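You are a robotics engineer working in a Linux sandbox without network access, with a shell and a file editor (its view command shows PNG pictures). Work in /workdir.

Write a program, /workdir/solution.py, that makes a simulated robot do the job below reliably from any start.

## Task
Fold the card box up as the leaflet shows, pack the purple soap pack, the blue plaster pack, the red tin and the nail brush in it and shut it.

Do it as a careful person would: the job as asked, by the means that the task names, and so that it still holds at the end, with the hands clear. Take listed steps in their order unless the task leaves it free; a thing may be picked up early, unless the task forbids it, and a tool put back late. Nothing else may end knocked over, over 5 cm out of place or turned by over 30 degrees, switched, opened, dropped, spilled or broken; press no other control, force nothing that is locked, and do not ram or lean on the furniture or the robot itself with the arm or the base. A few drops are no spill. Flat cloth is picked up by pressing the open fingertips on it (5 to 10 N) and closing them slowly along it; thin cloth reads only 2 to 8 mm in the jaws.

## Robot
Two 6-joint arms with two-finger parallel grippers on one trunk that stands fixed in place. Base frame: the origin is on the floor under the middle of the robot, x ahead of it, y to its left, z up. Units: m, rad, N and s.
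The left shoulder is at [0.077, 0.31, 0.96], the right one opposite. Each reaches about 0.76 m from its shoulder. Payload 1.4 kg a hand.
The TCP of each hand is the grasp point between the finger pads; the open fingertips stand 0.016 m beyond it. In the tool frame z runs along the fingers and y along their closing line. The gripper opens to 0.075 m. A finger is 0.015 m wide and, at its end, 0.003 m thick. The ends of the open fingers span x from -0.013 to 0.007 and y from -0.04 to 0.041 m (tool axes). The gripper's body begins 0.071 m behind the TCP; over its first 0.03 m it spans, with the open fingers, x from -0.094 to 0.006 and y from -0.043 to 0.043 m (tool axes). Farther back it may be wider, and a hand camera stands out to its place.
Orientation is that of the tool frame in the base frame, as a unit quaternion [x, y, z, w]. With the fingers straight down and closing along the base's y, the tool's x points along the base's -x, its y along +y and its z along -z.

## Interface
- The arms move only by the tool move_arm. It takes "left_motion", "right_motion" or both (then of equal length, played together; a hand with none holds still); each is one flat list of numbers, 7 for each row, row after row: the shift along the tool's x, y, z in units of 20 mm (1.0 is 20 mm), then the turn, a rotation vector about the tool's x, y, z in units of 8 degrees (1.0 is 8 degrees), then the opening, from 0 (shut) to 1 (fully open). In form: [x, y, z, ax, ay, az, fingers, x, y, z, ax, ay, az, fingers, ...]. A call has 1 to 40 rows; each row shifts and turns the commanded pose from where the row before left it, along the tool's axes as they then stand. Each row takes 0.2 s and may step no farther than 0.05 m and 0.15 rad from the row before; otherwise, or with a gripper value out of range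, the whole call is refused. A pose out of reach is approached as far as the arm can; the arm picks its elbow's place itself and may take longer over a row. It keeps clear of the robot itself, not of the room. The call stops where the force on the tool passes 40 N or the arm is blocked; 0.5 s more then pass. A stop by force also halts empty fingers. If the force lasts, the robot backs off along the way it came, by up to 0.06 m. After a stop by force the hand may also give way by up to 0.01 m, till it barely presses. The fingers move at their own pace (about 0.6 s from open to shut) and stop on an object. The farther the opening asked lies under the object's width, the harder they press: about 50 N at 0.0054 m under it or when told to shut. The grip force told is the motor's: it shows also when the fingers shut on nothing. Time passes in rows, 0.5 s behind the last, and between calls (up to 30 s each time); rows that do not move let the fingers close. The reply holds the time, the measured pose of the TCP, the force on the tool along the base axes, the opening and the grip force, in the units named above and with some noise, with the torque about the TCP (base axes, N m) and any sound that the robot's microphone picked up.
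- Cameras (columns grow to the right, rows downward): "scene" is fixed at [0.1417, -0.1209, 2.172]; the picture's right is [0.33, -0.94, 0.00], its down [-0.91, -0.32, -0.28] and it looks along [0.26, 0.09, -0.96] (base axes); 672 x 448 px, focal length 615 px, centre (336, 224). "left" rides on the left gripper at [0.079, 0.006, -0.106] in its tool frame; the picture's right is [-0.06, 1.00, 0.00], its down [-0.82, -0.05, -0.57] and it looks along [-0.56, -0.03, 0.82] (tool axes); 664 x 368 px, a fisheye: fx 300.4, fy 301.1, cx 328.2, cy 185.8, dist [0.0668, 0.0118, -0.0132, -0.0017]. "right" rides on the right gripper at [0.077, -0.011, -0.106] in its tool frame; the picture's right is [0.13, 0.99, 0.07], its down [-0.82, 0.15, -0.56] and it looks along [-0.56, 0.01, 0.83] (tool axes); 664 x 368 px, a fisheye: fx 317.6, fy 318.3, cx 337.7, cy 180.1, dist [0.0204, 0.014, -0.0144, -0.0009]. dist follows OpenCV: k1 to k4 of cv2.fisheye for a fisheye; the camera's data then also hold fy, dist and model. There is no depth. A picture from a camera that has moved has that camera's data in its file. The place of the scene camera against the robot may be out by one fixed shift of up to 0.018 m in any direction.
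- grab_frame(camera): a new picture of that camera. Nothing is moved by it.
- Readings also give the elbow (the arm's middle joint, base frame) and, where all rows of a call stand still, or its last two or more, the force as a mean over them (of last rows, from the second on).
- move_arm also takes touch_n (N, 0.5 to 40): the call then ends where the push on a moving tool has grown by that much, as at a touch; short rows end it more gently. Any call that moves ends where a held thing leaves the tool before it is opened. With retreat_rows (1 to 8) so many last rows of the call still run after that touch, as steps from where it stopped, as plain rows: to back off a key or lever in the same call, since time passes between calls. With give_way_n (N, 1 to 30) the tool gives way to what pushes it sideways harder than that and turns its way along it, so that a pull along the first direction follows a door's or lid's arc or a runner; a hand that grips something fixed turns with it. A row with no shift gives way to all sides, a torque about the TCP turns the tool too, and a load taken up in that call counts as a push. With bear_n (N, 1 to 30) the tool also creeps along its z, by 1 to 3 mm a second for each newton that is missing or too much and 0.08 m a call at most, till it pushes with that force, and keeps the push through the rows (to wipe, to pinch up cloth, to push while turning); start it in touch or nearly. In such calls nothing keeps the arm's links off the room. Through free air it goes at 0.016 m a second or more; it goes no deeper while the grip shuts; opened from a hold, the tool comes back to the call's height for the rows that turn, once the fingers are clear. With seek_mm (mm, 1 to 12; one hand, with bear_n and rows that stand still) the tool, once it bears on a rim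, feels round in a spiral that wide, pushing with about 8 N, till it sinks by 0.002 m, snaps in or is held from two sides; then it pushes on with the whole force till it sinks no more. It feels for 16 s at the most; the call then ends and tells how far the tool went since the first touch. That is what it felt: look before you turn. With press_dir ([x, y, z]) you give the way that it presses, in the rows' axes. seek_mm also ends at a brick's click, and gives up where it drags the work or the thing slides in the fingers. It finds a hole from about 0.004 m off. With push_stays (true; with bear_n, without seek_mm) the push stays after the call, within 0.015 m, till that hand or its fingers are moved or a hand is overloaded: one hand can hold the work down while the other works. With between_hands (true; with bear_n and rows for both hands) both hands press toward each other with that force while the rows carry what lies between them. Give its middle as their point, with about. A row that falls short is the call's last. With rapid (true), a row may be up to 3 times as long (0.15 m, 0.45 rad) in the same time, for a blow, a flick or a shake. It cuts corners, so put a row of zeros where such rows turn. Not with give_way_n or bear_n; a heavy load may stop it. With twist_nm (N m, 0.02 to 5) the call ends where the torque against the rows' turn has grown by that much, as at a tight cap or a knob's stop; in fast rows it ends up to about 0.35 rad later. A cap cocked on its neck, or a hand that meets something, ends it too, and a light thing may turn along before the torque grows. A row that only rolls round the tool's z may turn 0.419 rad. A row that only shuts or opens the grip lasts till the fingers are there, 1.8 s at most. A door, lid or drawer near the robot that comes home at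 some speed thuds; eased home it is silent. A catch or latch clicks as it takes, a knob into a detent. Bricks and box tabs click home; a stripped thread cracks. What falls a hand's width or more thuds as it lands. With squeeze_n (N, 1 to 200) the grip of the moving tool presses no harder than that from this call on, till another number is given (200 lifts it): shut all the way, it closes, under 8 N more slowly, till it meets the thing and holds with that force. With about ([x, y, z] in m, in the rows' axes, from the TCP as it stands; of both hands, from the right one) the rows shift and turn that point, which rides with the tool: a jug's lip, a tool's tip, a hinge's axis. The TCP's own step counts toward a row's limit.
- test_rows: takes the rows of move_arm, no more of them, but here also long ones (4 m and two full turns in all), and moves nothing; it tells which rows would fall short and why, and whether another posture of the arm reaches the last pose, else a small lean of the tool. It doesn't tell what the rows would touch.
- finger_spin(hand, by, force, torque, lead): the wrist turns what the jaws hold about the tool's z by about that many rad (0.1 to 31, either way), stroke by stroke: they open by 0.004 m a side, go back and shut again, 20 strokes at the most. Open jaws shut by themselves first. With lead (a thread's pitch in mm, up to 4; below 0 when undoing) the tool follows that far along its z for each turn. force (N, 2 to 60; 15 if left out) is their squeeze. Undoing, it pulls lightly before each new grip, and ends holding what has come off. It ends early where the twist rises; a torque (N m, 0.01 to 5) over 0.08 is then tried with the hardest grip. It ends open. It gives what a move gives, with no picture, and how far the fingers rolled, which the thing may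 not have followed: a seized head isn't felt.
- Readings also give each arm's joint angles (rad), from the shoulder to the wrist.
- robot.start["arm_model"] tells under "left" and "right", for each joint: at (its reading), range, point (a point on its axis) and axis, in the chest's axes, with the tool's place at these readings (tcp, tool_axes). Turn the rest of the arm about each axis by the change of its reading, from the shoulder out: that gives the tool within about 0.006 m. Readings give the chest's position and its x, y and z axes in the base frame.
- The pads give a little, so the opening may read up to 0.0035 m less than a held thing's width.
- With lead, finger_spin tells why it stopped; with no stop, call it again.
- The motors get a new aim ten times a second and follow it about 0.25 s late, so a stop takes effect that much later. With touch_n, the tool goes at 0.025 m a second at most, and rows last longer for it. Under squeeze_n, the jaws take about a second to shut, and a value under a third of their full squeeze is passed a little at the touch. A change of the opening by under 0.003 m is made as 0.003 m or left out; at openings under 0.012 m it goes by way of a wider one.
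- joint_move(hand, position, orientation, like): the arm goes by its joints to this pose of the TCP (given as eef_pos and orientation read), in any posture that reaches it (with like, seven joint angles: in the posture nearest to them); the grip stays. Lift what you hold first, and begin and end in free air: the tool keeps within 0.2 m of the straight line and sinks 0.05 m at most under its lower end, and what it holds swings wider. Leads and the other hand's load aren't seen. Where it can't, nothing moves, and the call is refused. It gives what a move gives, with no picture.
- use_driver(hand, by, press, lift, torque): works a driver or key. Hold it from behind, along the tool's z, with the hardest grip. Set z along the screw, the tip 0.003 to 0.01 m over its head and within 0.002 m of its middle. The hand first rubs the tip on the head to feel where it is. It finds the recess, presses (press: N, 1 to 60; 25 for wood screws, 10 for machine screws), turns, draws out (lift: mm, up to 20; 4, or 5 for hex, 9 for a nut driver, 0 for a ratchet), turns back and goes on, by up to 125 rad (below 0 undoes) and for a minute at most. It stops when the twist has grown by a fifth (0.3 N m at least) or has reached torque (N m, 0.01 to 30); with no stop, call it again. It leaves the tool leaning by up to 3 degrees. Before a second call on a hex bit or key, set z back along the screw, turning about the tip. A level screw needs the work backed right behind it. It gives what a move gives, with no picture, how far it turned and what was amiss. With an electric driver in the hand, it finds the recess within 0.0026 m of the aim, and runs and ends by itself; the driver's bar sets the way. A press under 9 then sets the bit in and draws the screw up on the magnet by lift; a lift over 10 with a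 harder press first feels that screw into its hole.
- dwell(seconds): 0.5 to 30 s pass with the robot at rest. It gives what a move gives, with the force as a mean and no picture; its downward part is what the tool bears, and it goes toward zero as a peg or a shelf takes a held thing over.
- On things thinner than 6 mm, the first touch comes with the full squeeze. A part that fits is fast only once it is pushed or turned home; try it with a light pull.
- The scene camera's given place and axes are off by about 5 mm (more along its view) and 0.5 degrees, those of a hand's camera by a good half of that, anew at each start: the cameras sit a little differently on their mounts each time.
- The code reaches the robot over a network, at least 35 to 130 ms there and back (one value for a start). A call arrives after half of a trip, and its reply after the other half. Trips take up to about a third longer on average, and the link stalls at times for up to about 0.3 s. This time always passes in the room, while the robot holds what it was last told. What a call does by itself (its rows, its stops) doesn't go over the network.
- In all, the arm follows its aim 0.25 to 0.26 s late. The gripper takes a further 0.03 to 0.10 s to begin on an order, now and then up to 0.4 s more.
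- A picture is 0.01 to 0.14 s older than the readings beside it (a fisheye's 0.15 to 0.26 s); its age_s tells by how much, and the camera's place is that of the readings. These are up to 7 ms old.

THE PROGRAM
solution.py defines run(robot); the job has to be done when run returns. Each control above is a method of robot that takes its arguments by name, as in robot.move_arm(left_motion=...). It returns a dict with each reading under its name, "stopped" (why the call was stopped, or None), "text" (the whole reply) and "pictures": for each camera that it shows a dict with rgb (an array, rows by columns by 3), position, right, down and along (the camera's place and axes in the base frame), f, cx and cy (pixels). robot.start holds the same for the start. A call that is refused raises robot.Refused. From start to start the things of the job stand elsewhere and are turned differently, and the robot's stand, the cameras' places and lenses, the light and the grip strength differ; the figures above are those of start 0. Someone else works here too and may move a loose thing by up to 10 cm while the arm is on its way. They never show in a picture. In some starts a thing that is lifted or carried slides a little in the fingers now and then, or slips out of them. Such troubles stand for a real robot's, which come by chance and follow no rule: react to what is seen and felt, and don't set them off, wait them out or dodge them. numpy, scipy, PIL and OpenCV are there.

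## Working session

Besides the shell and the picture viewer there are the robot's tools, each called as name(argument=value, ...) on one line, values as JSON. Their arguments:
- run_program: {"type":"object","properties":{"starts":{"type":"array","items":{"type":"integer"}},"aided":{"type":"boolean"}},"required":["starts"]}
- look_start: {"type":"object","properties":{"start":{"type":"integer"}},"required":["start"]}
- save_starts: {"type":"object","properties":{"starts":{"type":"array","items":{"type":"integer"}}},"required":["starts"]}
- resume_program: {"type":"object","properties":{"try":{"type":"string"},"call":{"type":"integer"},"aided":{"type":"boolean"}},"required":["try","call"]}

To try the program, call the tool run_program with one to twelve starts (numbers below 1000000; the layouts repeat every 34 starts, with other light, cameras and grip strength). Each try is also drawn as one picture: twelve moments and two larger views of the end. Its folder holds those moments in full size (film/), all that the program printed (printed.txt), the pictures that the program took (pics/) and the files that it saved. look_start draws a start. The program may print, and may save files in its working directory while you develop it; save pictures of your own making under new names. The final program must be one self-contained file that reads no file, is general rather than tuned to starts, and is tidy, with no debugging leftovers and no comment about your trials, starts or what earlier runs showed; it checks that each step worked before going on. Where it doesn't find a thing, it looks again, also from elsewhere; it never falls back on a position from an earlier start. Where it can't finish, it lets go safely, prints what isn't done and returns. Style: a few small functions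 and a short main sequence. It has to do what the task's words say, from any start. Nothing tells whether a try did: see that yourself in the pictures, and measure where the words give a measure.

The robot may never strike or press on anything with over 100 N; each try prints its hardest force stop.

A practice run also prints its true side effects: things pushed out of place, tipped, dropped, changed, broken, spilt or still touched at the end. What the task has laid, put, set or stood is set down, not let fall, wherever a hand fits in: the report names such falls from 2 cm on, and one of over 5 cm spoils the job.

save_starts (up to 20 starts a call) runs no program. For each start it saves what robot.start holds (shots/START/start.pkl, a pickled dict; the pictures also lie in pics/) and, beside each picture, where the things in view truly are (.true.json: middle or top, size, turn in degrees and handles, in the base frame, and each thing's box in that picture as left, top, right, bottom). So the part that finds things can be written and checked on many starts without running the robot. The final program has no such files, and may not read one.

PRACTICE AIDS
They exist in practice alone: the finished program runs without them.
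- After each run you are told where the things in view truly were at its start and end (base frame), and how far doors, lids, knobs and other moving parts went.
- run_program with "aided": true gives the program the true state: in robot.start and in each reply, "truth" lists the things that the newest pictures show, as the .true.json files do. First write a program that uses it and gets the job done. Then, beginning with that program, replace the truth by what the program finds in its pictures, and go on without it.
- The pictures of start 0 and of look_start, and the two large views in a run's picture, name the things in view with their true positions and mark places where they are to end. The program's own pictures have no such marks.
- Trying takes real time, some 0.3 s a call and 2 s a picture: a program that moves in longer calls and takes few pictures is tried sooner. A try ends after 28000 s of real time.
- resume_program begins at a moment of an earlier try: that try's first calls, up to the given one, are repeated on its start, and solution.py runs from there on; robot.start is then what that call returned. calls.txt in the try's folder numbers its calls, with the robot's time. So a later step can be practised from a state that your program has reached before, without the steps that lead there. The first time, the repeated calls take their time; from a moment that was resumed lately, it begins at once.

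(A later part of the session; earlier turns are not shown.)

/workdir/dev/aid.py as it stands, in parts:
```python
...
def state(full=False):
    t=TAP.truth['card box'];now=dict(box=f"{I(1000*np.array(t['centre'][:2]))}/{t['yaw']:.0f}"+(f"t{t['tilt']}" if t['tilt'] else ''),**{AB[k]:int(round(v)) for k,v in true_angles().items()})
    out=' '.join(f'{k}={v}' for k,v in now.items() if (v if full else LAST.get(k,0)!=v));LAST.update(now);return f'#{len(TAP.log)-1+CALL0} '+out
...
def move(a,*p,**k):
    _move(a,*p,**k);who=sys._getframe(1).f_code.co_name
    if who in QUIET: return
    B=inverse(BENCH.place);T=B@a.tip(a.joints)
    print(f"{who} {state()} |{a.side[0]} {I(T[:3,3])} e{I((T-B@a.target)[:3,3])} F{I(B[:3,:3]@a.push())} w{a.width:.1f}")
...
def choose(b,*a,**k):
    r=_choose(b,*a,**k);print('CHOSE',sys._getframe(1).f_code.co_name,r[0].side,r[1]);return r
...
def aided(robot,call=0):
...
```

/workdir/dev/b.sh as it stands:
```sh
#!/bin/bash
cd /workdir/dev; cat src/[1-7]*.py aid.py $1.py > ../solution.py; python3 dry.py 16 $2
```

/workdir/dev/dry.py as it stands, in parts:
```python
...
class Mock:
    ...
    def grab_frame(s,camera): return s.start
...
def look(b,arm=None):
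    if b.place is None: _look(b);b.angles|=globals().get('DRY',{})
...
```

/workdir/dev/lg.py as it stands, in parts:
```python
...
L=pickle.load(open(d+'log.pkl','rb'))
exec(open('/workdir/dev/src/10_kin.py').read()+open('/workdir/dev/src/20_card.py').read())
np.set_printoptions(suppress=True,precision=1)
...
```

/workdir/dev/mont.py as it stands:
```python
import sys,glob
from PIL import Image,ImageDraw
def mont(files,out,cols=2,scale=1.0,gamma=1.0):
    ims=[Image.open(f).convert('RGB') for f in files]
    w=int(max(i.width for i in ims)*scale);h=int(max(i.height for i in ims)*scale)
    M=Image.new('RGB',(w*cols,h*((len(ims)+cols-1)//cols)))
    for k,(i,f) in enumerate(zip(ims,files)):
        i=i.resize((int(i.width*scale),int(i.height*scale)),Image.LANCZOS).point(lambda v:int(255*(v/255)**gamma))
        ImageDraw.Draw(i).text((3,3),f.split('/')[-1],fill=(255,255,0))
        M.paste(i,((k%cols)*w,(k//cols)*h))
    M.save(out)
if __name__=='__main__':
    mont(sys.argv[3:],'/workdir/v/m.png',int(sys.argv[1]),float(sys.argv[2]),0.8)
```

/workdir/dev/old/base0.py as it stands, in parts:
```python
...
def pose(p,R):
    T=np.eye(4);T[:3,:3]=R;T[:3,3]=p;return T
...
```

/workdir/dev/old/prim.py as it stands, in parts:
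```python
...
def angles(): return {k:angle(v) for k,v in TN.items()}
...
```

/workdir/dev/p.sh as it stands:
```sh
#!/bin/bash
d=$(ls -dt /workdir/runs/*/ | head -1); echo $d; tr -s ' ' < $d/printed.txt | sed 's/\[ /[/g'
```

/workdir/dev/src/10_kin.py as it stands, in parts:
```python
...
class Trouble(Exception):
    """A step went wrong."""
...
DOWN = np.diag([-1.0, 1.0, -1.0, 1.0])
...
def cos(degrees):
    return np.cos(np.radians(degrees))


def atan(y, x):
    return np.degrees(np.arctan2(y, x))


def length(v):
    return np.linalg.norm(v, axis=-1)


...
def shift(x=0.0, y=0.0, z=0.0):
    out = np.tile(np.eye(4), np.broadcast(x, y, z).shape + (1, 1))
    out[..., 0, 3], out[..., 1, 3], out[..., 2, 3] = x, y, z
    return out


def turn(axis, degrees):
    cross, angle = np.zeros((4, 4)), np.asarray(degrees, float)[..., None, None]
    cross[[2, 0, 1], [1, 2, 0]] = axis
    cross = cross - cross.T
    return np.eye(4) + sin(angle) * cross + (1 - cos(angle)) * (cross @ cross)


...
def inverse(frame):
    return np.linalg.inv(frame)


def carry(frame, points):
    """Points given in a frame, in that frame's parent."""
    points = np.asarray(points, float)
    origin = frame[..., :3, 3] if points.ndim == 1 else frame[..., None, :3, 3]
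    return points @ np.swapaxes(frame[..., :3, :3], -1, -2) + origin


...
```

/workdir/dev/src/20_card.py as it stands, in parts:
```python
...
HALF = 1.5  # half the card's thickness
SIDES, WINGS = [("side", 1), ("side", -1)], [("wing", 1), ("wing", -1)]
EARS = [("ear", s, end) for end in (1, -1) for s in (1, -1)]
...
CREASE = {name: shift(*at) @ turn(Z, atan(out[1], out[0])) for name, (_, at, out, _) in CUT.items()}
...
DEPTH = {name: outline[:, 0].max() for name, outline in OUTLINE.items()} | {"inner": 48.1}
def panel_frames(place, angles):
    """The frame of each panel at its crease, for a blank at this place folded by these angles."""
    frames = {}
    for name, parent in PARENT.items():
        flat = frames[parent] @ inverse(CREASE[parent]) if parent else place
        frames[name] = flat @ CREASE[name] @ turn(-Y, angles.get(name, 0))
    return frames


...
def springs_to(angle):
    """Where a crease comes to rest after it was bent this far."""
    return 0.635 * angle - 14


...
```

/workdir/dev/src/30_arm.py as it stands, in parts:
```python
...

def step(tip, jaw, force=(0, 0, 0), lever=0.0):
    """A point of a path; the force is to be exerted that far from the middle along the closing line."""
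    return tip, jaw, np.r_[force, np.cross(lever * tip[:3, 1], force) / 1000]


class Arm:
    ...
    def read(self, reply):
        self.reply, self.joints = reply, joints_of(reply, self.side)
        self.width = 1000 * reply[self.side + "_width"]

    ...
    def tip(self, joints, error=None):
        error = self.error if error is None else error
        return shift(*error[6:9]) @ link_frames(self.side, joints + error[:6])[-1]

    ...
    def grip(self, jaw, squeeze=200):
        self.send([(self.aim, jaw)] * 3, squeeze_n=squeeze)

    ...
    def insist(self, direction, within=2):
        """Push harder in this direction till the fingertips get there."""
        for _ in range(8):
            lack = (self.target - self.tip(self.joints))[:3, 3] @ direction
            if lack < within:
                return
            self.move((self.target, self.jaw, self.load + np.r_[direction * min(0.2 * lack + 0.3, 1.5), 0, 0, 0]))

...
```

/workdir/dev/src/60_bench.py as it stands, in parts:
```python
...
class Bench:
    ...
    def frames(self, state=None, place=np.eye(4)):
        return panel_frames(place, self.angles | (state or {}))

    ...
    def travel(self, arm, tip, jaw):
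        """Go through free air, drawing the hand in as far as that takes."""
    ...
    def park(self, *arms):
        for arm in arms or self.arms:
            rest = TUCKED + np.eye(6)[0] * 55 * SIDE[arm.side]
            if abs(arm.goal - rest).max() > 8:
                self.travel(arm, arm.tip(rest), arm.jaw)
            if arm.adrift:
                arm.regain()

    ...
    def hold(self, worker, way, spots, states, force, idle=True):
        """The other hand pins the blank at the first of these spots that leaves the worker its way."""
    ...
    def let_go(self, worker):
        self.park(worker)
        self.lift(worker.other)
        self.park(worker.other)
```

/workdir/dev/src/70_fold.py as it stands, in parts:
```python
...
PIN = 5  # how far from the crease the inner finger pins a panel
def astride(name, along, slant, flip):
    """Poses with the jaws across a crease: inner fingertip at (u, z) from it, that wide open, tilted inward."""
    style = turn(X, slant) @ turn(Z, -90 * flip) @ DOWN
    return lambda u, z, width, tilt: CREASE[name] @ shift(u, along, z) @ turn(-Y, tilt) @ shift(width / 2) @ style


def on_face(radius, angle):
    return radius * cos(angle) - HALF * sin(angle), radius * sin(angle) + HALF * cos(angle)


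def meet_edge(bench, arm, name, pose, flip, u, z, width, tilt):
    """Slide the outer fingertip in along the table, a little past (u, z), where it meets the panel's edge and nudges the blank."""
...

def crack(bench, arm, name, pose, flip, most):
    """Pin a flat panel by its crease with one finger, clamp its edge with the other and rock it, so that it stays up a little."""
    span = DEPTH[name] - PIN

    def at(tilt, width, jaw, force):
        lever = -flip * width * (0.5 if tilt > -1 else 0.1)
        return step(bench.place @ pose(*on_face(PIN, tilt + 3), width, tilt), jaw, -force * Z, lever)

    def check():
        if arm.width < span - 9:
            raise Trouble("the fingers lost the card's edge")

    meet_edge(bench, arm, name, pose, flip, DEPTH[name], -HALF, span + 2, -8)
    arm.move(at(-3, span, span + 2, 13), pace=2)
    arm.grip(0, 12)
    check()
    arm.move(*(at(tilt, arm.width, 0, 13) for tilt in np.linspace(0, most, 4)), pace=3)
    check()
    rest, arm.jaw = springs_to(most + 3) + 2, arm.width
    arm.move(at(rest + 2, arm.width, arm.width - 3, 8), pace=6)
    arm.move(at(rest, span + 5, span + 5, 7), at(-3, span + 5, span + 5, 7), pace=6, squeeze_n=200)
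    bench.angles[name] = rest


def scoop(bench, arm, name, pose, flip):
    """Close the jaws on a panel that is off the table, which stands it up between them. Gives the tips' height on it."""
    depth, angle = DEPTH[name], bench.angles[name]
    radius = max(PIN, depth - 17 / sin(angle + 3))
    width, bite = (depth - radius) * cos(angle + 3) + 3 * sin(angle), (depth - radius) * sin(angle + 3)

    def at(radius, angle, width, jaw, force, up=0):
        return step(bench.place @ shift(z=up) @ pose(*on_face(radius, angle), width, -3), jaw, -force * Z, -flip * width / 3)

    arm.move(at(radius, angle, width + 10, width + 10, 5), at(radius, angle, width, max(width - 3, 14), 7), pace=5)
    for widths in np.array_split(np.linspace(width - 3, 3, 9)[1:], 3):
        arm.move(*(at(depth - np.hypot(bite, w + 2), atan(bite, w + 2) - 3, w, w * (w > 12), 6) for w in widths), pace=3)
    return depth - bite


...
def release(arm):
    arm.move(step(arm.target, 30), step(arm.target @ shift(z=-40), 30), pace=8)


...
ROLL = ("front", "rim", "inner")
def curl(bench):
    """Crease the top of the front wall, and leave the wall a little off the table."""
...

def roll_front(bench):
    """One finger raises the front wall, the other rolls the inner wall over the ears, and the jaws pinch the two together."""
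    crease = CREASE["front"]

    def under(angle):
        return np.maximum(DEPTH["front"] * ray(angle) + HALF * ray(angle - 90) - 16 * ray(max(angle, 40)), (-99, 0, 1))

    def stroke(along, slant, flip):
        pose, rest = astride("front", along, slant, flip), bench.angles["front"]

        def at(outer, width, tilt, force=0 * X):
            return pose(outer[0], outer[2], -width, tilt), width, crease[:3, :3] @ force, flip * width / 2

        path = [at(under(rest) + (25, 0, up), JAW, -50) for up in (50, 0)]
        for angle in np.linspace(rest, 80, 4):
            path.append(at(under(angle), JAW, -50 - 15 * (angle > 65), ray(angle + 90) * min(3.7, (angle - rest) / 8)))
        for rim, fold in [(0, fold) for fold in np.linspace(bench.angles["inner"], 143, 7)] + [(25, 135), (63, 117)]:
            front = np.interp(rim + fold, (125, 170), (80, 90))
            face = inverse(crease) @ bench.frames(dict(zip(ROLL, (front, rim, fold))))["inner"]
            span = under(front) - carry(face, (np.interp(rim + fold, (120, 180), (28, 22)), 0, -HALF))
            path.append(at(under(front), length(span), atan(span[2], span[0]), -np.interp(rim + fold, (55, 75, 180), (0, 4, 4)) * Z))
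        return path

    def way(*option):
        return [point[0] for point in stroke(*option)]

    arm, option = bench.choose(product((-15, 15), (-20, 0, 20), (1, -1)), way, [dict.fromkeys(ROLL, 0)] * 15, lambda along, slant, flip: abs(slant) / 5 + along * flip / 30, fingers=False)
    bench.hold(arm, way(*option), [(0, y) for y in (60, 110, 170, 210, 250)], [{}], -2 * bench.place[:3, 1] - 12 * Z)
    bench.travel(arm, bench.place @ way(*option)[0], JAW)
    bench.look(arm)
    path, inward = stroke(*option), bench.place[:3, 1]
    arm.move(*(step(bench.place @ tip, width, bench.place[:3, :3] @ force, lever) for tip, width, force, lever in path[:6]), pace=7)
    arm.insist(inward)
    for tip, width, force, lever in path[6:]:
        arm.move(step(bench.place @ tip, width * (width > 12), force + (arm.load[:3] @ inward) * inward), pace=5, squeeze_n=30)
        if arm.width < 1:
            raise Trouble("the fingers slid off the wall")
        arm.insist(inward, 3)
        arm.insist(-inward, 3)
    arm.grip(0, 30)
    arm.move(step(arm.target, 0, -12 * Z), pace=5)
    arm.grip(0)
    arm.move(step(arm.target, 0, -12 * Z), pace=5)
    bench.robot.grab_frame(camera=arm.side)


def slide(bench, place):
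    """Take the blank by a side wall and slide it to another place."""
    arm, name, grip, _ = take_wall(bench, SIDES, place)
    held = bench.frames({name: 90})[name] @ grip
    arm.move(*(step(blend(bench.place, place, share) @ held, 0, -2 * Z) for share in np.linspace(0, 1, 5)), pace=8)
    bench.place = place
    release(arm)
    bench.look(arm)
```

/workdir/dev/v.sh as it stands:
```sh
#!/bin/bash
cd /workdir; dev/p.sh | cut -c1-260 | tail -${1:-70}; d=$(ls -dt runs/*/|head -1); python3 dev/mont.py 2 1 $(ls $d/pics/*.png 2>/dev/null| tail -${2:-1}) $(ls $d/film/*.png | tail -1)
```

```bash
cd /workdir; dev/v.sh 70 0
```

```text
/workdir/runs/051_start16/
CHOSE flatten right (-25, -80, 40, 0)
CHOSE hold left (7, 35, -25, 70)
flatten #97 box=452,-83/-12 rs=78 rbe=-1 rfe=-1 ls=81 lbe=-1 lfe=-1 |r 131,-28,30 e-4,-3,-6 F0,0,1 w0.0
flatten #98 rs=135 |r 78,-28,21 e13,-3,5 F-3,1,-2 w0.0
insist #99 rbe=-2 rfe=-2 |r 78,-28,20 e12,-3,5 F-4,1,-3 w0.0
insist #100 rs=136 rbe=-3 rfe=-3 |r 76,-29,19 e11,-4,4 F-5,1,-5 w0.0
insist #101 rs=137 rbe=-5 rfe=-5 |r 76,-29,19 e10,-4,4 F-6,1,-6 w0.0
insist #102 rs=138 rbe=-6 rfe=-6 |r 75,-30,18 e10,-5,3 F-6,1,-7 w0.0
insist #103 rbe=-7 rfe=-7 |r 74,-30,17 e9,-5,2 F-7,1,-8 w0.0
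insist #104 rs=140 rbe=-11 rfe=-11 |r 74,-30,17 e8,-5,2 F-8,1,-10 w0.0
insist #105 rs=142 rbe=-14 rfe=-14 |r 73,-30,15 e7,-5,0 F-9,1,-11 w0.0
insist #106 rbe=-16 rfe=-16 |r 72,-31,15 e6,-6,0 F-9,1,-12 w0.0
flatten #108 box=451,-84/-13 rs=87 rbe=-12 rfe=-12 |r 132,-24,82 e-2,1,-4 F0,0,0 w0.0
== #111 box=451,-84/-13 rs=87 rbe=-12 rfe=-12 ls=81 lbe=-1 lfe=-1
CHOSE flatten left (-25, 0, 40, 0)
CHOSE hold right (5, 20, 25, -35)
flatten #116 box=451,-83/-13 |l -138,24,33 e-5,-1,-4 F1,1,4 w0.0
flatten #117 ls=134 |l -92,29,13 e-26,4,-3 F4,0,-2 w0.0
insist #118 ls=133 |l -93,30,11 e-28,5,-5 F5,0,-3 w0.0
insist #119 |l -93,31,10 e-27,6,-5 F6,0,-5 w0.0
insist #120 ls=134 |l -94,31,9 e-28,6,-7 F6,0,-6 w0.0
insist #121 |l -95,32,7 e-30,7,-9 F7,0,-7 w0.0
insist #122 |l -95,32,7 e-29,7,-9 F8,0,-8 w0.0
insist #123 |l -96,33,6 e-30,8,-10 F9,0,-9 w0.0
insist #124 ls=135 |l -96,33,5 e-30,8,-10 F9,0,-11 w0.0
insist #125 |l -96,34,4 e-31,9,-11 F10,0,-11 w0.0
flatten #127 box=452,-83/-13 ls=81 |l -131,27,85 e-1,2,-1 F0,0,0 w0.0
== #130 box=452,-83/-13 rs=87 rbe=-12 rfe=-12 ls=81 lbe=-1 lfe=-1
CHOSE fold_ear left (0, 0.6, 135, 15)
CHOSE hold right (7, 5, 25, 0)
fold_ear #136 |l -128,-113,20 e-4,4,-6 F0,0,0 w0.0
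fold_ear #137 ls=71 lfe=162 |l -80,-45,26 e-9,4,-6 F0,0,-1 w0.0
fold_ear #138 lfe=84 |l -65,-100,81 e1,0,-2 F0,0,0 w0.0
== #142 box=452,-83/-13 rs=87 rbe=-12 rfe=-12 ls=71 lbe=-1 lfe=84
CHOSE fold_ear right (30, 0, 0, 0)
CHOSE hold left (7, 35, 0, -70)
fold_ear #148 box=453,-85/-13 |r 124,-106,22 e-5,2,-5 F0,-1,2 w0.0
fold_ear #149 box=447,-78/-10 rs=81 rfe=148 |r 80,-46,30 e9,-3,1 F0,1,0 w0.0
fold_ear #150 rfe=76 |r 61,-100,77 e-2,1,-3 F0,-1,2 w0.0
== #154 box=447,-78/-10 rs=81 rbe=-12 rfe=76 ls=71 lbe=-1 lfe=84
CHOSE fold_ear right (0, 0.6, 0, 0)
CHOSE hold left (13, 5, -25, 0)
fold_ear #160 lfe=83 |r -137,111,16 e-3,-4,-4 F0,0,1 w0.0
fold_ear #161 bw=-1 l=1 lbe=164 |r -89,43,32 e-8,-4,-4 F0,0,1 w0.0
fold_ear #162 l=0 ls=70 lbe=85 |r -77,97,83 e-2,-1,-4 F0,0,3 w0.0
== #166 box=447,-78/-10 bw=-1 rs=81 rbe=-12 rfe=76 ls=70 lbe=85 lfe=83
CHOSE fold_ear left (0, 0, 135, 30)
CHOSE hold right (2, 20, 25, 0)
fold_ear #171 bw=0 rbe=-8 |l 135,102,21 e-5,-2,-6 F0,1,1 w0.0
fold_ear #172 rs=75 rbe=152 |l 81,43,37 e6,1,2 F1,-1,-1 w0.0
fold_ear #173 rbe=79 |l 73,98,82 e-1,0,-4 F-1,0,1 w0.0
== #176 box=447,-78/-10 rs=75 rbe=79 rfe=76 ls=70 lbe=85 lfe=83
CHOSE flatten right (-25, -80, 40, 0)
CHOSE hold left (1, 35, 0, -70)
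flatten #182 box=450,-80/-10 |r 133,-25,29 e-5,0,-6 F1,0,0 w0.0
flatten #183 rs=92 |r 112,-27,35 e8,-2,-4 F-4,0,3 w0.0
flatten #184 rs=87 |r 133,-25,79 e-3,0,-7 F0,0,0 w0.0
== #188 box=450,-80/-10 rs=87 rbe=79 rfe=76 ls=70 lbe=85 lfe=83
CHOSE flatten left (-25, 0, 40, 0)
CHOSE hold right (5, 5, 25, 0)
flatten #193 |l -147,26,30 e-5,1,-3 F1,0,4 w0.0
flatten #194 ls=92 |l -114,24,35 e-10,-1,-3 F2,1,1 w0.0
flatten #195 ls=81 |l -140,27,81 e0,2,-3 F0,0,1 w0.0
== #198 box=450,-80/-10 rs=87 rbe=79 rfe=76 ls=81 lbe=85 lfe=83
END #198 box=450,-80/-10 rs=87 rbe=79 rfe=76 ls=81 lbe=85 lfe=83
 
```

```bash
cd /workdir/dev; cat > e1.py <<'E'
TRY=('051',198)
DRY={SIDES[0]:87,SIDES[1]:81}|dict(zip(EARS,(79,85,76,83)))
def main(robot):
    b=aided(robot,TRY[1])
    curl(b);print('==',state(True))
    roll_front(b);print('==',state(True))
E
./b.sh e1 v | tail -20
```

```text
CHOSE take_wall right ('inner', 0.2, 0, -1, 38)
CHOSE hold left (0, 35, 0, 70)
CHOSE roll_front right (15, 0, -1)
CHOSE hold left (1, 5, 0, 70)
dry ok 1
```

resume_program(try="051_start16", call=198, aided=true)

```text
start 16: the program ran to its end; ended at 861 s after 29 calls; force stops 0; side effects: none; picture: runs/052_start16/film.png
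truly, at the start (base frame, m): card box middle [0.412, -0.129, 0.742], turned 1.0 degrees; purple soap pack middle [0.484, 0.269, 0.752], turned 66.0 degrees; card box inside top [0.412, -0.127, 0.744], turned 1.0 degrees; blue plaster pack middle [0.373, -0.433, 0.75], turned -16.0 degrees; red tin middle [0.596, 0.329, 0.75], turned -70.0 degrees; nail brush middle [0.553, -0.408, 0.752], turned 9.0 degrees; card box lid flap middle [0.408, 0.178, 0.742], turned to 0.0 degrees (shut 90.0, open 0.0); card box inner wall middle [0.414, -0.294, 0.742], turned to -0.0 degrees (shut 90.0, open 0.0); card box left front ear middle [0.291, -0.238, 0.742], turned to -0.0 degrees (shut 90.0, open 0.0); card box wall top middle [0.414, -0.265, 0.742], turned to -0.0 degrees (shut 90.0, open 0.0); card box left lid wing middle [0.297, 0.082, 0.742], turned to 0.0 degrees (shut 90.0, open 0.0); card box front wall middle [0.413, -0.236, 0.742], turned to -0.0 degrees (shut 90.0, open 0.0); card box lid middle [0.409, 0.08, 0.742], turned to 0.0 degrees (shut 90.0, open 0.0)
truly, at the end (base frame, m): card box middle [0.455, -0.059, 0.743], turned -10.0 degrees; purple soap pack middle [0.496, 0.321, 0.752], turned 80.0 degrees; card box inside top [0.456, -0.058, 0.744], turned -10.0 degrees; blue plaster pack middle [0.373, -0.433, 0.75], turned -16.0 degrees; red tin middle [0.596, 0.329, 0.75], turned -70.0 degrees; nail brush middle [0.553, -0.408, 0.752], turned 9.0 degrees
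truly, parts that move: card box lid flap turns from 90 (shut) to 0 (open) degrees: 0 at the start, 0 to 0 on the way, 0 at the end; card box inner wall turns from 90 (shut) to 0 (open) degrees: -0 at the start, -0 to 33.7 on the way, 12.7 at the end; card box left front ear turns from 90 (shut) to 0 (open) degrees: -0 at the start, -1.2 to 161.8 on the way, 82.9 at the end; card box wall top turns from 90 (shut) to 0 (open) degrees: -0 at the start, -2 to 6.5 on the way, -0.9 at the end; card box left lid wing turns from 90 (shut) to 0 (open) degrees: 0 at the start, 0 to 0.1 on the way, 0.1 at the end; card box front wall turns from 90 (shut) to 0 (open) degrees: -0 at the start, -0.3 to 0.2 on the way, 0.2 at the end; card box lid turns from 90 (shut) to 0 (open) degrees: 0 at the start, -0.1 to 0.6 on the way, 0 at the end; card box left side turns from 90 (shut) to 0 (open) degrees: 80.9 at the start, 70.2 to 134.9 on the way, 81.2 at the end
```

```bash
cd /workdir; dev/v.sh 70 1
```

```text
/workdir/runs/052_start16/
CHOSE take_wall right ('inner', 0.2, 0, -1, 38)
meet_edge #202 box=450,-80/-10 rs=87 rbe=79 rfe=76 ls=81 lbe=85 lfe=83 |r -21,-179,14 e-2,0,-1 F0,0,2 w44.0
meet_edge #203 |r -21,-179,1 e-2,0,0 F0,0,-1 w44.0
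meet_edge #204 |r -22,-166,1 e-3,-7,-1 F0,2,-2 w44.3
insist #205 box=451,-74/-10 rbe=78 |r -22,-160,1 e-3,-1,0 F1,2,1 w44.3
crack #206 |r -21,-167,-1 e-3,-1,-2 F0,0,-13 w44.0
crack #208 wt=6 iw=34 rs=88 rfe=92 |r -21,-159,17 e-2,0,0 F1,1,-10 w42.5
crack #209 wt=0 iw=19 rs=87 rfe=76 |r -21,-166,9 e-2,-2,0 F0,0,-8 w42.5
crack #210 box=452,-73/-10 wt=-2 iw=8 |r -21,-169,0 e-2,-1,0 F1,0,-5 w47.7
scoop #211 |r -21,-167,0 e-3,-2,-2 F0,0,-6 w40.0
scoop #212 box=454,-69/-10 wt=-1 iw=9 |r -20,-170,3 e-1,-2,-4 F0,0,-4 w26.4
scoop #213 box=455,-58/-10 iw=13 lbe=84 |r -20,-170,13 e-1,-3,-7 F0,0,-2 w0.0
scoop #214 |r -23,-161,17 e-4,-7,-15 F0,0,-1 w0.0
lead #215 |r -21,-151,27 e-2,-3,-7 F1,-1,4 w0.0
CHOSE hold left (0, 35, 0, 70)
lead #219 box=456,-59/-10 |r -20,-143,53 e-1,1,3 F-1,0,-1 w0.0
lead #220 |r -20,-135,67 e-2,0,3 F0,0,0 w0.0
lead #221 |r -19,-112,81 e-1,9,4 F0,0,1 w0.0
lead #222 |r -20,-97,89 e-1,8,4 F0,0,2 w0.0
lead #223 |r -20,-140,59 e-2,-1,-3 F0,0,2 w0.0
release #224 |r -22,-145,98 e-3,0,-3 F1,-1,3 w30.1
== #227 box=455,-59/-10 wt=-1 iw=13 rs=87 rbe=78 rfe=76 ls=81 lbe=84 lfe=83
 File "solution.py", line 812, in run
 File "solution.py", line 823, in main
 File "solution.py", line 720, in roll_front
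 File "solution.py", line 790, in choose
 File "solution.py", line 403, in choose
 File "solution.py", line 420, in nearest_place
<run_path>.Trouble: no place on the table suits
END #227 box=455,-59/-10 wt=-1 iw=13 rs=87 rbe=78 rfe=76 ls=81 lbe=84 lfe=83
 
```

```bash
cd /workdir/dev; python3 - <<'E'
p='src/70_fold.py';s=open(p).read()
a=s.index("def crack(");b=s.index("def scoop(")
s=s[:a]+'''def crack(bench, arm, name, pose, flip, most):
    """Pin a flat panel by its crease with one finger, clamp its edge with the other and rock it, till it stays up a little."""
    span, rest = DEPTH[name] - PIN, bench.angles[name]

    def at(tilt, width, jaw, force):
        lever = -flip * width * (0.5 if tilt > -1 else 0.1)
        return step(bench.place @ pose(*on_face(PIN, tilt + 3), width, tilt), jaw, -force * Z, lever)

    def check():
        if arm.width < span * cos(rest) - 9:
            raise Trouble("the fingers lost the card's edge")

    meet_edge(bench, arm, name, pose, flip, DEPTH[name], -HALF, span + 2, -8)
    for _ in range(4):
        arm.move(at(-3, span * cos(rest), arm.jaw, 13), pace=2)
        arm.grip(0, 12)
        check()
        arm.move(*(at(tilt, arm.width, 0, 13) for tilt in np.linspace(0, most, 4)), pace=3)
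        check()
        gain, arm.jaw = springs_to(rest + most) - rest, arm.width
        arm.move(at(gain + 6, arm.width, arm.width - 3, 8), pace=6)
        arm.move(at(gain + 4, span + 5, span + 5, 7), at(-3, span + 5, span + 5, 7), pace=6, squeeze_n=200)
        bench.angles[name] = rest = rest + gain
        if rest > 16:
            break


'''+s[b:]
open(p,'w').write(s)
E
./b.sh e1 v | tail -20
```

```text
CHOSE take_wall right ('inner', 0.2, 0, -1, 38)
CHOSE hold left (0, 35, 0, 70)
CHOSE roll_front right (15, 0, -1)
CHOSE hold left (1, 5, 0, 70)
dry ok 1
```

resume_program(try="051_start16", call=198, aided=true)

```text
start 16: the program ran to its end; ended at 993 s after 79 calls; force stops 0; side effects: cw kit back is still touched; picture: runs/053_start16/film.png
truly, at the start (base frame, m): card box middle [0.412, -0.129, 0.742], turned 1.0 degrees; purple soap pack middle [0.484, 0.269, 0.752], turned 66.0 degrees; card box inside top [0.412, -0.127, 0.744], turned 1.0 degrees; blue plaster pack middle [0.373, -0.433, 0.75], turned -16.0 degrees; red tin middle [0.596, 0.329, 0.75], turned -70.0 degrees; nail brush middle [0.553, -0.408, 0.752], turned 9.0 degrees; card box lid flap middle [0.408, 0.178, 0.742], turned to 0.0 degrees (shut 90.0, open 0.0); card box inner wall middle [0.414, -0.294, 0.742], turned to -0.0 degrees (shut 90.0, open 0.0); card box left front ear middle [0.291, -0.238, 0.742], turned to -0.0 degrees (shut 90.0, open 0.0); card box wall top middle [0.414, -0.265, 0.742], turned to -0.0 degrees (shut 90.0, open 0.0); card box left lid wing middle [0.297, 0.082, 0.742], turned to 0.0 degrees (shut 90.0, open 0.0); card box front wall middle [0.413, -0.236, 0.742], turned to -0.0 degrees (shut 90.0, open 0.0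); card box lid middle [0.409, 0.08, 0.742], turned to 0.0 degrees (shut 90.0, open 0.0)
truly, at the end (base frame, m): card box middle [0.504, -0.05, 0.742], turned -6.0 degrees; purple soap pack middle [0.494, 0.319, 0.752], turned 82.0 degrees; card box inside top [0.504, -0.049, 0.744], turned -6.0 degrees; blue plaster pack middle [0.373, -0.433, 0.75], turned -16.0 degrees; red tin middle [0.596, 0.329, 0.75], turned -70.0 degrees; nail brush middle [0.553, -0.408, 0.752], turned 9.0 degrees; card box back wall middle [0.514, 0.056, 0.742], turned to -0.0 degrees (shut 90.0, open 0.0); card box front wall middle [0.493, -0.157, 0.746], turned to 7.3 degrees (shut 90.0, open 0.0); card box wall top middle [0.49, -0.185, 0.749], turned to -1.6 degrees (shut 90.0, open 0.0); card box right front ear middle [0.566, -0.142, 0.772], turned to 76.4 degrees (shut 90.0, open 0.0); card box left front ear middle [0.417, -0.124, 0.777], turned to 82.9 degrees (shut 90.0, open 0.0); card box right back ear middle [0.584, 0.026, 0.771], turned to 78.1 degrees (shut 90.0, open 0.0); card box left back ear middle [0.433, 0.038, 0.777], turned to 84.5 degrees (shut 90.0, open 0.0); card box inner wall middle [0.487, -0.212, 0.757], turned to 11.4 degrees (shut 90.0, open 0.0); card box lid middle [0.525, 0.158, 0.742], turned to 0.0 degrees (shut 90.0, open 0.0); card box right side middle [0.603, -0.06, 0.768], turned to 82.4 degrees (shut 90.0, open 0.0)
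truly, parts that move: card box lid flap turns from 90 (shut) to 0 (open) degrees: 0 at the start, 0 to 0 on the way, 0 at the end; card box inner wall turns from 90 (shut) to 0 (open) degrees: -0 at the start, -0 to 38.4 on the way, 11.4 at the end; card box left front ear turns from 90 (shut) to 0 (open) degrees: -0 at the start, -0 to 83.4 on the way, 82.9 at the end; card box wall top turns from 90 (shut) to 0 (open) degrees: -0 at the start, -4.4 to 9.3 on the way, -1.6 at the end; card box left lid wing turns from 90 (shut) to 0 (open) degrees: 0 at the start, 0 to 0.2 on the way, 0.2 at the end; card box front wall turns from 90 (shut) to 0 (open) degrees: -0 at the start, -0.9 to 43 on the way, 7.3 at the end; card box lid turns from 90 (shut) to 0 (open) degrees: 0 at the start, 0 to 0.2 on the way, 0 at the end; card box right front ear turns from 90 (shut) to 0 (open) degrees: 76.4 at the start, 76.2 to 91.2 on the way, 76.4 at the end
```

```bash
cd /workdir; dev/v.sh 80 1
```

```text
/workdir/runs/053_start16/
CHOSE take_wall right ('inner', 0.2, 0, -1, 38)
meet_edge #202 box=450,-80/-10 rs=87 rbe=79 rfe=76 ls=81 lbe=85 lfe=83 |r -20,-179,16 e-1,0,0 F0,0,1 w44.0
meet_edge #203 |r -20,-180,1 e-2,-1,-1 F0,0,-3 w44.0
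meet_edge #204 |r -21,-166,1 e-2,-7,0 F0,2,-2 w44.3
insist #205 box=451,-77/-10 rbe=78 |r -21,-163,2 e-2,-4,0 F0,3,-1 w44.3
insist #206 box=452,-74/-10 |r -21,-159,2 e-3,0,0 F0,3,0 w44.3
crack #207 box=452,-73/-10 |r -21,-167,-1 e-2,-1,-2 F0,0,-13 w44.0
crack #209 wt=6 iw=34 rs=88 rfe=91 |r -20,-158,18 e-2,1,0 F1,1,-10 w42.2
crack #210 wt=0 iw=19 rs=86 rfe=76 |r -20,-165,9 e-1,-1,0 F0,-1,-8 w42.5
crack #211 box=452,-71/-10 wt=-2 iw=8 |r -20,-169,0 e-1,0,0 F0,0,-5 w48.4
crack #212 iw=7 |r -21,-167,-1 e-2,-2,-1 F0,0,-11 w48.4
crack #214 box=452,-72/-10 wt=6 iw=38 rs=87 rfe=91 |r -20,-158,18 e-1,1,0 F1,1,-10 w41.5
crack #215 wt=0 iw=17 rfe=76 |r -20,-166,8 e-1,-2,0 F0,0,-8 w41.5
crack #216 box=452,-70/-10 fw=-1 wt=-3 iw=9 |r -20,-169,0 e-1,0,0 F0,0,-6 w48.0
scoop #217 box=452,-71/-10 wt=-2 |r -20,-166,0 e-1,-2,-2 F0,0,-7 w38.7
scoop #218 box=453,-69/-10 wt=-1 iw=12 |r -20,-170,4 e-1,-3,-4 F0,0,-5 w26.4
scoop #219 box=454,-65/-10 fw=0 wt=2 iw=24 lbe=84 |r -19,-170,18 e-1,-5,-2 F0,1,-7 w7.7
scoop #220 box=457,-56/-10 wt=6 iw=28 |r -20,-158,25 e-2,-7,-6 F-1,1,-6 w6.2
lead #221 box=457,-50/-10 fw=1 wt=8 iw=30 |r -20,-152,30 e-1,-4,-4 F0,0,-1 w4.0
CHOSE hold left (0, 35, 0, 70)
lead #225 box=457,-49/-10 fw=13 |r -20,-141,49 e-1,2,1 F0,0,0 w3.1
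lead #226 fw=21 wt=9 |r -20,-133,62 e-2,2,-1 F-1,0,0 w2.8
lead #227 fw=34 rs=84 rfe=77 |r -19,-117,77 e-1,4,3 F0,1,0 w2.5
lead #228 fw=43 rs=82 rfe=79 |r -20,-103,87 e-1,2,3 F0,1,2 w2.5
lead #229 fw=22 iw=32 rfe=76 |r -19,-132,63 e0,7,3 F0,-1,0 w2.5
release #230 fw=17 wt=1 iw=16 |r -22,-143,98 e-4,2,-2 F0,-1,1 w29.8
== #233 box=457,-48/-10 fw=17 wt=1 iw=16 rs=82 rbe=78 rfe=76 ls=81 lbe=84 lfe=83
CHOSE take_wall left (('side', -1), 0, 0, -1, 54)
scoop #236 box=462,-49/-10 ls=82 |l -120,9,13 e-18,9,-21 F1,0,-1 w14.6
scoop #237 ls=81 |l -117,5,13 e-11,5,-20 F0,0,-1 w0.0
scoop #238 |l -120,6,12 e-13,6,-20 F0,0,0 w0.0
scoop #239 |l -119,5,12 e-11,5,-20 F0,0,0 w0.0
slide #240 box=469,-50/-9 |l -163,131,31 e-4,0,-4 F0,0,0 w0.0
release #241 |l -98,-1,75 e-2,-1,1 F0,0,0 w30.4
CHOSE take_wall left (('side', -1), 0, 0, -1, 54)
scoop #243 box=475,-51/-8 ls=82 |l -119,7,13 e-16,7,-21 F0,0,-1 w14.6
scoop #244 ls=81 |l -118,5,13 e-12,5,-19 F0,0,-1 w0.0
scoop #245 |l -118,5,13 e-11,5,-19 F0,0,-2 w0.0
scoop #246 |l -120,5,12 e-12,5,-20 F0,0,-1 w0.0
slide #247 box=480,-51/-7 |l -160,115,29 e-5,0,-5 F0,0,-1 w0.0
release #248 |l -98,-1,73 e-2,-1,-1 F0,0,0 w29.8
CHOSE take_wall left (('side', -1), 0, 0, -1, 54)
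scoop #250 box=502,-51/-6 ls=65 |l -118,10,12 e-16,10,-22 F0,-1,-1 w14.6
scoop #251 |l -118,6,9 e-12,6,-23 F0,0,0 w0.0
scoop #252 |l -118,6,10 e-11,6,-22 F0,0,0 w0.0
scoop #253 |l -119,7,10 e-11,7,-22 F0,0,1 w0.0
slide #254 box=503,-51/-6 ls=68 |l -175,114,31 e-4,0,-3 F0,0,-1 w0.0
release #255 |l -99,-1,74 e-2,-1,0 F0,0,1 w30.1
CHOSE roll_front right (15, 20, -1)
CHOSE hold left (1, 5, 0, 70)
roll_front #260 box=504,-50/-6 fw=9 wt=-1 iw=13 |r 6,-62,71 e-9,11,3 F0,0,1 w74.7
roll_front #261 fw=0 wt=-4 iw=6 |r 12,-81,56 e-3,9,-4 F0,0,4 w50.5
insist #262 |r 13,-81,57 e-2,8,-3 F0,-1,3 w50.5
insist #263 |r 14,-84,56 e-1,5,-3 F0,-1,4 w50.5
insist #264 |r 15,-88,56 e0,2,-3 F0,-1,4 w50.5
roll_front #265 fw=7 wt=-2 iw=11 |r 16,-88,58 e1,-4,0 F-1,1,-3 w50.8
insist #266 fw=6 |r 14,-87,55 e-1,-2,-3 F0,1,0 w50.8
roll_front #267 fw=7 |r 12,-82,50 e-3,-2,-6 F0,1,-1 w44.6
roll_front #268 |r 5,-85,28 e-10,-7,-23 F0,1,-2 w41.8
insist #269 |r 4,-82,29 e-11,-4,-23 F0,1,0 w41.8
insist #270 |r 2,-79,29 e-13,-1,-22 F0,1,1 w41.8
roll_front #271 |r 0,-74,30 e-15,2,-17 F0,1,-2 w34.7
roll_front #272 |r 0,-72,27 e-15,5,-14 F0,1,-2 w27.6
insist #273 |r 1,-76,26 e-14,1,-15 F0,0,0 w27.6
roll_front #274 |r 2,-77,23 e-13,1,-15 F0,0,-1 w18.6
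roll_front #275 |r 4,-73,22 e-11,5,-14 F0,0,1 w15.8
insist #276 |r 3,-80,20 e-12,-3,-15 F0,0,1 w15.8
roll_front #277 |r 6,-76,16 e-9,3,-17 F0,0,3 w0.0
 File "solution.py", line 815, in run
 File "solution.py", line 826, in main
 File "solution.py", line 733, in roll_front
<run_path>.Trouble: the fingers slid off the wall
END #277 box=504,-50/-6 fw=7 wt=-2 iw=11 rs=82 rbe=78 rfe=76 ls=68 lbe=84 lfe=83
 
```

```bash
cd /workdir/dev
python3 - <<'E'
p='src/30_arm.py';s=open(p).read()
s=s.replace('''def step(tip, jaw, force=(0, 0, 0), lever=0.0):
    """A point of a path; the force is to be exerted that far from the middle along the closing line."""
    return tip, jaw, np.r_[force, np.cross(lever * tip[:3, 1], force) / 1000]''','''def step(tip, jaw, force=(0, 0, 0), lever=0.0, at=None):
    """A point of a path; the force is exerted at that point, or that far from the middle along the closing line."""
    return tip, jaw, np.r_[force, np.cross(lever * tip[:3, 1] if at is None else at - tip[:3, 3], force) / 1000]''')
open(p,'w').write(s)
p='src/20_card.py';s=open(p).read()
s=s.replace("if parent else place\n","if parent else place @ angles.get(\"tipped\", np.eye(4))\n")
open(p,'w').write(s)
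p='src/70_fold.py';s=open(p).read()
s+='''

def clasp(along, slant, flip, radius=26):
    """The hand's pose, in a panel's frame, when it grips that panel by its faces."""
    return shift(radius, along) @ turn(Y, 90) @ turn(X, slant) @ turn(Z, -90 * flip) @ DOWN


def tipped(name, angle):
    """The blank rolled up about this crease, with the crease's panel flat on the table."""
    return {name: angle, "tipped": CREASE[name] @ turn(Y, angle) @ inverse(CREASE[name])}


def tip_over(bench, name, walls, reach, mosts=(60, 75, 90)):
    """Take the blank by a wall and roll it onto a flat panel, which creases that."""

    def states(most):
        return [tipped(name, angle) for angle in np.linspace(0, most, 4)]

    def way(wall, along, slant, flip, most):
        tips = [bench.frames(state)[wall] @ clasp(along, slant, flip) for state in states(most)]
        return tips + [tips[0] @ shift(z=-60)]

    for most in mosts[::-1]:
        try:
            options = product(walls, (-30, 0, 30), range(-50, 51, 10), (1, -1), [most])
            arm, option = bench.choose(options, way, states(most), lambda *o: abs(o[2]) / 20, may_slide=False, fingers=False)
            break
        except Trouble:
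            continue
    wall, grip = option[0], clasp(*option[1:4])
    bench.park(arm.other)
    bench.travel(arm, bench.place @ way(*option)[-1], 36)
    bench.look(arm)
    arm.move(step(bench.place @ way(*option)[0], 36), pace=12)
    arm.grip(0)
    path = []
    for angle in np.linspace(0, most, 7):
        at = carry(bench.place @ CREASE[name], (min(angle / 15, 1) * reach, 0, 0))
        path.append(step(bench.frames(tipped(name, angle), bench.place)[wall] @ grip, 0, -3 * Z, at=at))
    for point in path[:4], path[4:]:
        arm.move(*point, pace=6)
    bench.robot.grab_frame(camera="scene")
    arm.move(*(step(tip, 0, -1 * Z) for tip, _, _ in path[::-1]), pace=8)
    release(arm)
    bench.park(arm)
    bench.look(arm)
'''
open(p,'w').write(s)
E
cat > e1.py <<'E'
TRY=('051',198)
DRY={SIDES[0]:87,SIDES[1]:81}|dict(zip(EARS,(79,85,76,83)))
def main(robot):
    b=aided(robot,TRY[1])
    tip_over(b,'front',SIDES,50);print('==',state(True))
E
./b.sh e1 v | tail
```

```text
CHOSE tip_over right (('side', -1), -30, 10, 1, 90)
dry ok 0
```

resume_program(try="051_start16", call=198, aided=true)

```text
start 16: the program ran to its end; ended at 820 s after 12 calls; force stops 0; side effects: none; picture: runs/054_start16/film.png
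truly, at the start (base frame, m): card box middle [0.412, -0.129, 0.742], turned 1.0 degrees; purple soap pack middle [0.484, 0.269, 0.752], turned 66.0 degrees; card box inside top [0.412, -0.127, 0.744], turned 1.0 degrees; blue plaster pack middle [0.373, -0.433, 0.75], turned -16.0 degrees; red tin middle [0.596, 0.329, 0.75], turned -70.0 degrees; nail brush middle [0.553, -0.408, 0.752], turned 9.0 degrees; card box lid flap middle [0.408, 0.178, 0.742], turned to 0.0 degrees (shut 90.0, open 0.0); card box inner wall middle [0.414, -0.294, 0.742], turned to -0.0 degrees (shut 90.0, open 0.0); card box left front ear middle [0.291, -0.238, 0.742], turned to -0.0 degrees (shut 90.0, open 0.0); card box wall top middle [0.414, -0.265, 0.742], turned to -0.0 degrees (shut 90.0, open 0.0); card box left lid wing middle [0.297, 0.082, 0.742], turned to 0.0 degrees (shut 90.0, open 0.0); card box front wall middle [0.413, -0.236, 0.742], turned to -0.0 degrees (shut 90.0, open 0.0); card box lid middle [0.409, 0.08, 0.742], turned to 0.0 degrees (shut 90.0, open 0.0)
truly, at the end (base frame, m): card box middle [0.45, -0.081, 0.743], turned -10.0 degrees; purple soap pack middle [0.489, 0.286, 0.752], turned 80.0 degrees; card box inside top [0.451, -0.079, 0.744], turned -10.0 degrees; blue plaster pack middle [0.373, -0.433, 0.75], turned -16.0 degrees; red tin middle [0.596, 0.329, 0.75], turned -70.0 degrees; nail brush middle [0.553, -0.408, 0.752], turned 9.0 degrees; card box inner wall middle [0.426, -0.22, 0.8], turned to 1.4 degrees (shut 90.0, open 0.0)
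truly, parts that move: card box lid flap turns from 90 (shut) to 0 (open) degrees: 0 at the start, 0 to 0 on the way, 0 at the end; card box inner wall turns from 90 (shut) to 0 (open) degrees: -0 at the start, -0 to 1.4 on the way, 1.4 at the end; card box left front ear turns from 90 (shut) to 0 (open) degrees: -0 at the start, -0 to 89.8 on the way, 82.4 at the end; card box wall top turns from 90 (shut) to 0 (open) degrees: -0 at the start, -0.1 to 2.4 on the way, 1.4 at the end; card box left lid wing turns from 90 (shut) to 0 (open) degrees: 0 at the start, 0 to 0.1 on the way, 0.1 at the end; card box front wall turns from 90 (shut) to 0 (open) degrees: -0 at the start, -0 to 90.2 on the way, 43.4 at the end; card box lid turns from 90 (shut) to 0 (open) degrees: 0 at the start, -0.6 to 0.1 on the way, 0.1 at the end; card box left side turns from 90 (shut) to 0 (open) degrees: 81.3 at the start, 80.7 to 84.7 on the way, 81.3 at the end
```

```bash
cd /workdir; dev/v.sh 80 1
```

```text
/workdir/runs/054_start16/
CHOSE tip_over right (('side', -1), -30, 10, 1, 90)
tip_over #202 box=450,-80/-10 rs=87 rbe=79 rfe=76 ls=81 lbe=85 lfe=83 |r -102,30,24 e-1,0,-1 F0,0,0 w36.0
tip_over #204 box=439,-109/-10t44 fw=41 wt=2 iw=1 bw=-2 l=-1 rs=83 rbe=78 |r -105,-23,95 e-5,-3,-2 F-2,-1,5 w2.2
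tip_over #205 box=432,-168/-13t90 fw=90 wt=1 rs=80 rfe=90 ls=85 lfe=90 |r -103,-107,111 e-2,1,-1 F-2,-2,-3 w2.2
tip_over #207 box=450,-81/-10 fw=43 bw=0 l=0 ls=81 lfe=82 |r -101,29,23 e-1,-1,-2 F0,0,1 w2.2
release #208 |r -106,35,62 e0,-2,-3 F0,1,2 w30.1
== #210 box=450,-81/-10 fw=43 wt=1 iw=1 rs=80 rbe=78 rfe=90 ls=81 lbe=85 lfe=82
END #210 box=450,-81/-10 fw=43 wt=1 iw=1 rs=80 rbe=78 rfe=90 ls=81 lbe=85 lfe=82
 
```

View /workdir/v/m.png

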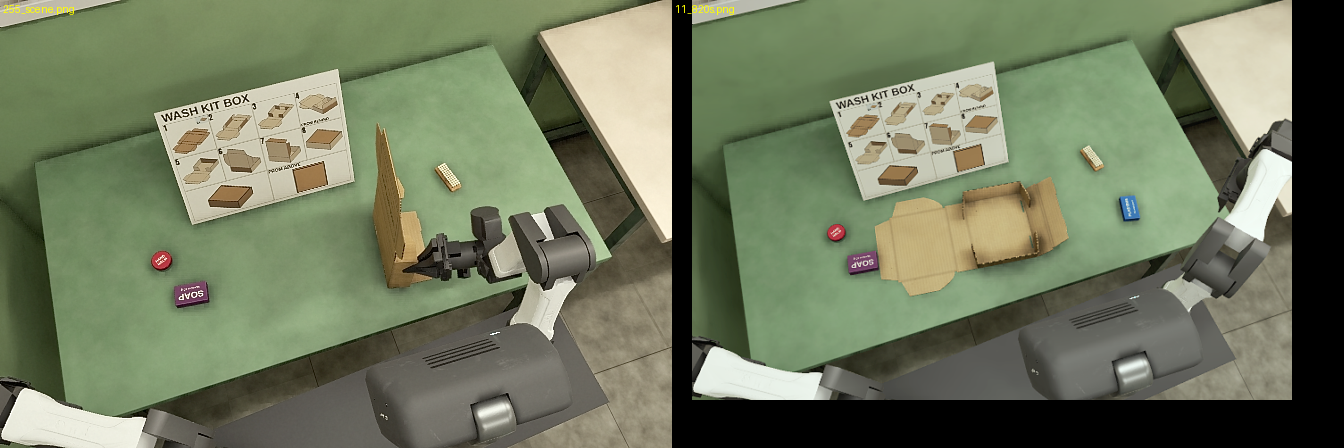

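```bash
cd /workdir/dev
python3 - <<'E'
p='src/70_fold.py';s=open(p).read()
a=s.index("def roll_front(");b=s.index("def slide(")
s=s[:a]+'''def roll_front(bench):
    """One finger raises the front wall and rolls it over the ears, then the jaws pinch the two layers together."""
    crease, rest = CREASE["front"], [bench.angles[name] for name in ROLL]
    stages = [(rest[0], rest[1], rest[2], 33, -55, 0), (65, rest[1], rest[2], 33, -55, 0.8), (88, rest[1], rest[2], 33, -55, 1.6),
              (92, 20, 8, 33, -50, 3.5), (92, 42, 8, 33, -42, 3.5), (92, 65, 8, 32, -32, 3.5), (92, 85, 10, 30, -25, 4),
              (90, 92, 25, 28, None, 5), (90, 92, 45, 27, None, 5), (90, 92, 65, 26, None, 5), (90, 90, 90, 25, None, 5)]

    def stroke(along, slant, flip):
        pose = astride("front", along, slant, flip)
        for *angles, reach, tilt, force in stages:
            face = inverse(crease) @ bench.frames(dict(zip(ROLL, angles)))["inner"]
            tip, width, push = carry(face, (reach, 0, -HALF)), 50, face[:3, 2]
            if tilt is None:
                span = (HALF, 0, 26) - tip
                width, tilt, push = length(span), atan(span[2], span[0]), -Z - 0.3 * X
            yield pose(tip[0], tip[2], width, tilt), width, crease[:3, :3] @ push * force

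    def way(*option):
        tips = [point[0] for point in stroke(*option)]
        return tips + [shift(*crease[:3, :3] @ (out, 0, up)) @ tips[0] for out, up in ((35, 0), (55, 50))]

    arm, option = bench.choose(product((0,), (-40, -20, 0, 20, 40), (1, -1)), way, [dict(zip(ROLL, stage)) for stage in stages],
                               lambda along, slant, flip: abs(slant) / 5, may_slide=False, fingers=False)
    bench.hold(arm, way(*option), [(0, y) for y in (60, 110, 170, 210, 250)], [{}], -2 * bench.place[:3, 1] - 12 * Z)
    bench.travel(arm, bench.place @ way(*option)[-1], 50)
    bench.look(arm)
    arm.move(step(bench.place @ way(*option)[-2], 50))
    inward = bench.place[:3, 1]
    for k, (tip, width, force) in enumerate(stroke(*option)):
        arm.move(step(bench.place @ tip, width * (width > 12), bench.place[:3, :3] @ force, -option[2] * width / 2), pace=5, squeeze_n=30)
        if arm.width < 1:
            raise Trouble("the fingers slid off the wall")
        if k > 1:
            arm.insist(inward, 3)
    arm.grip(0, 30)
    arm.move(step(arm.target, 0, -12 * Z + 2 * inward), pace=5)
    arm.grip(0)
    arm.move(step(arm.target, 0, -12 * Z + 2 * inward), pace=5)
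    bench.robot.grab_frame(camera=arm.side)
    release(arm)
    bench.let_go(arm)
    bench.look(arm)


'''+s[b:]
open(p,'w').write(s)
E
cat > e1.py <<'E'
TRY=('054',210)
DRY={SIDES[0]:80,SIDES[1]:81,'front':43}|dict(zip(EARS,(78,85,90,82)))
def main(robot):
    b=aided(robot,TRY[1])
    roll_front(b);print('==',state(True))
E
./b.sh e1 v | tail
```

```text
CHOSE roll_front right (0, 0, -1)
CHOSE hold left (0, 20, 0, 0)
dry ok 0
```

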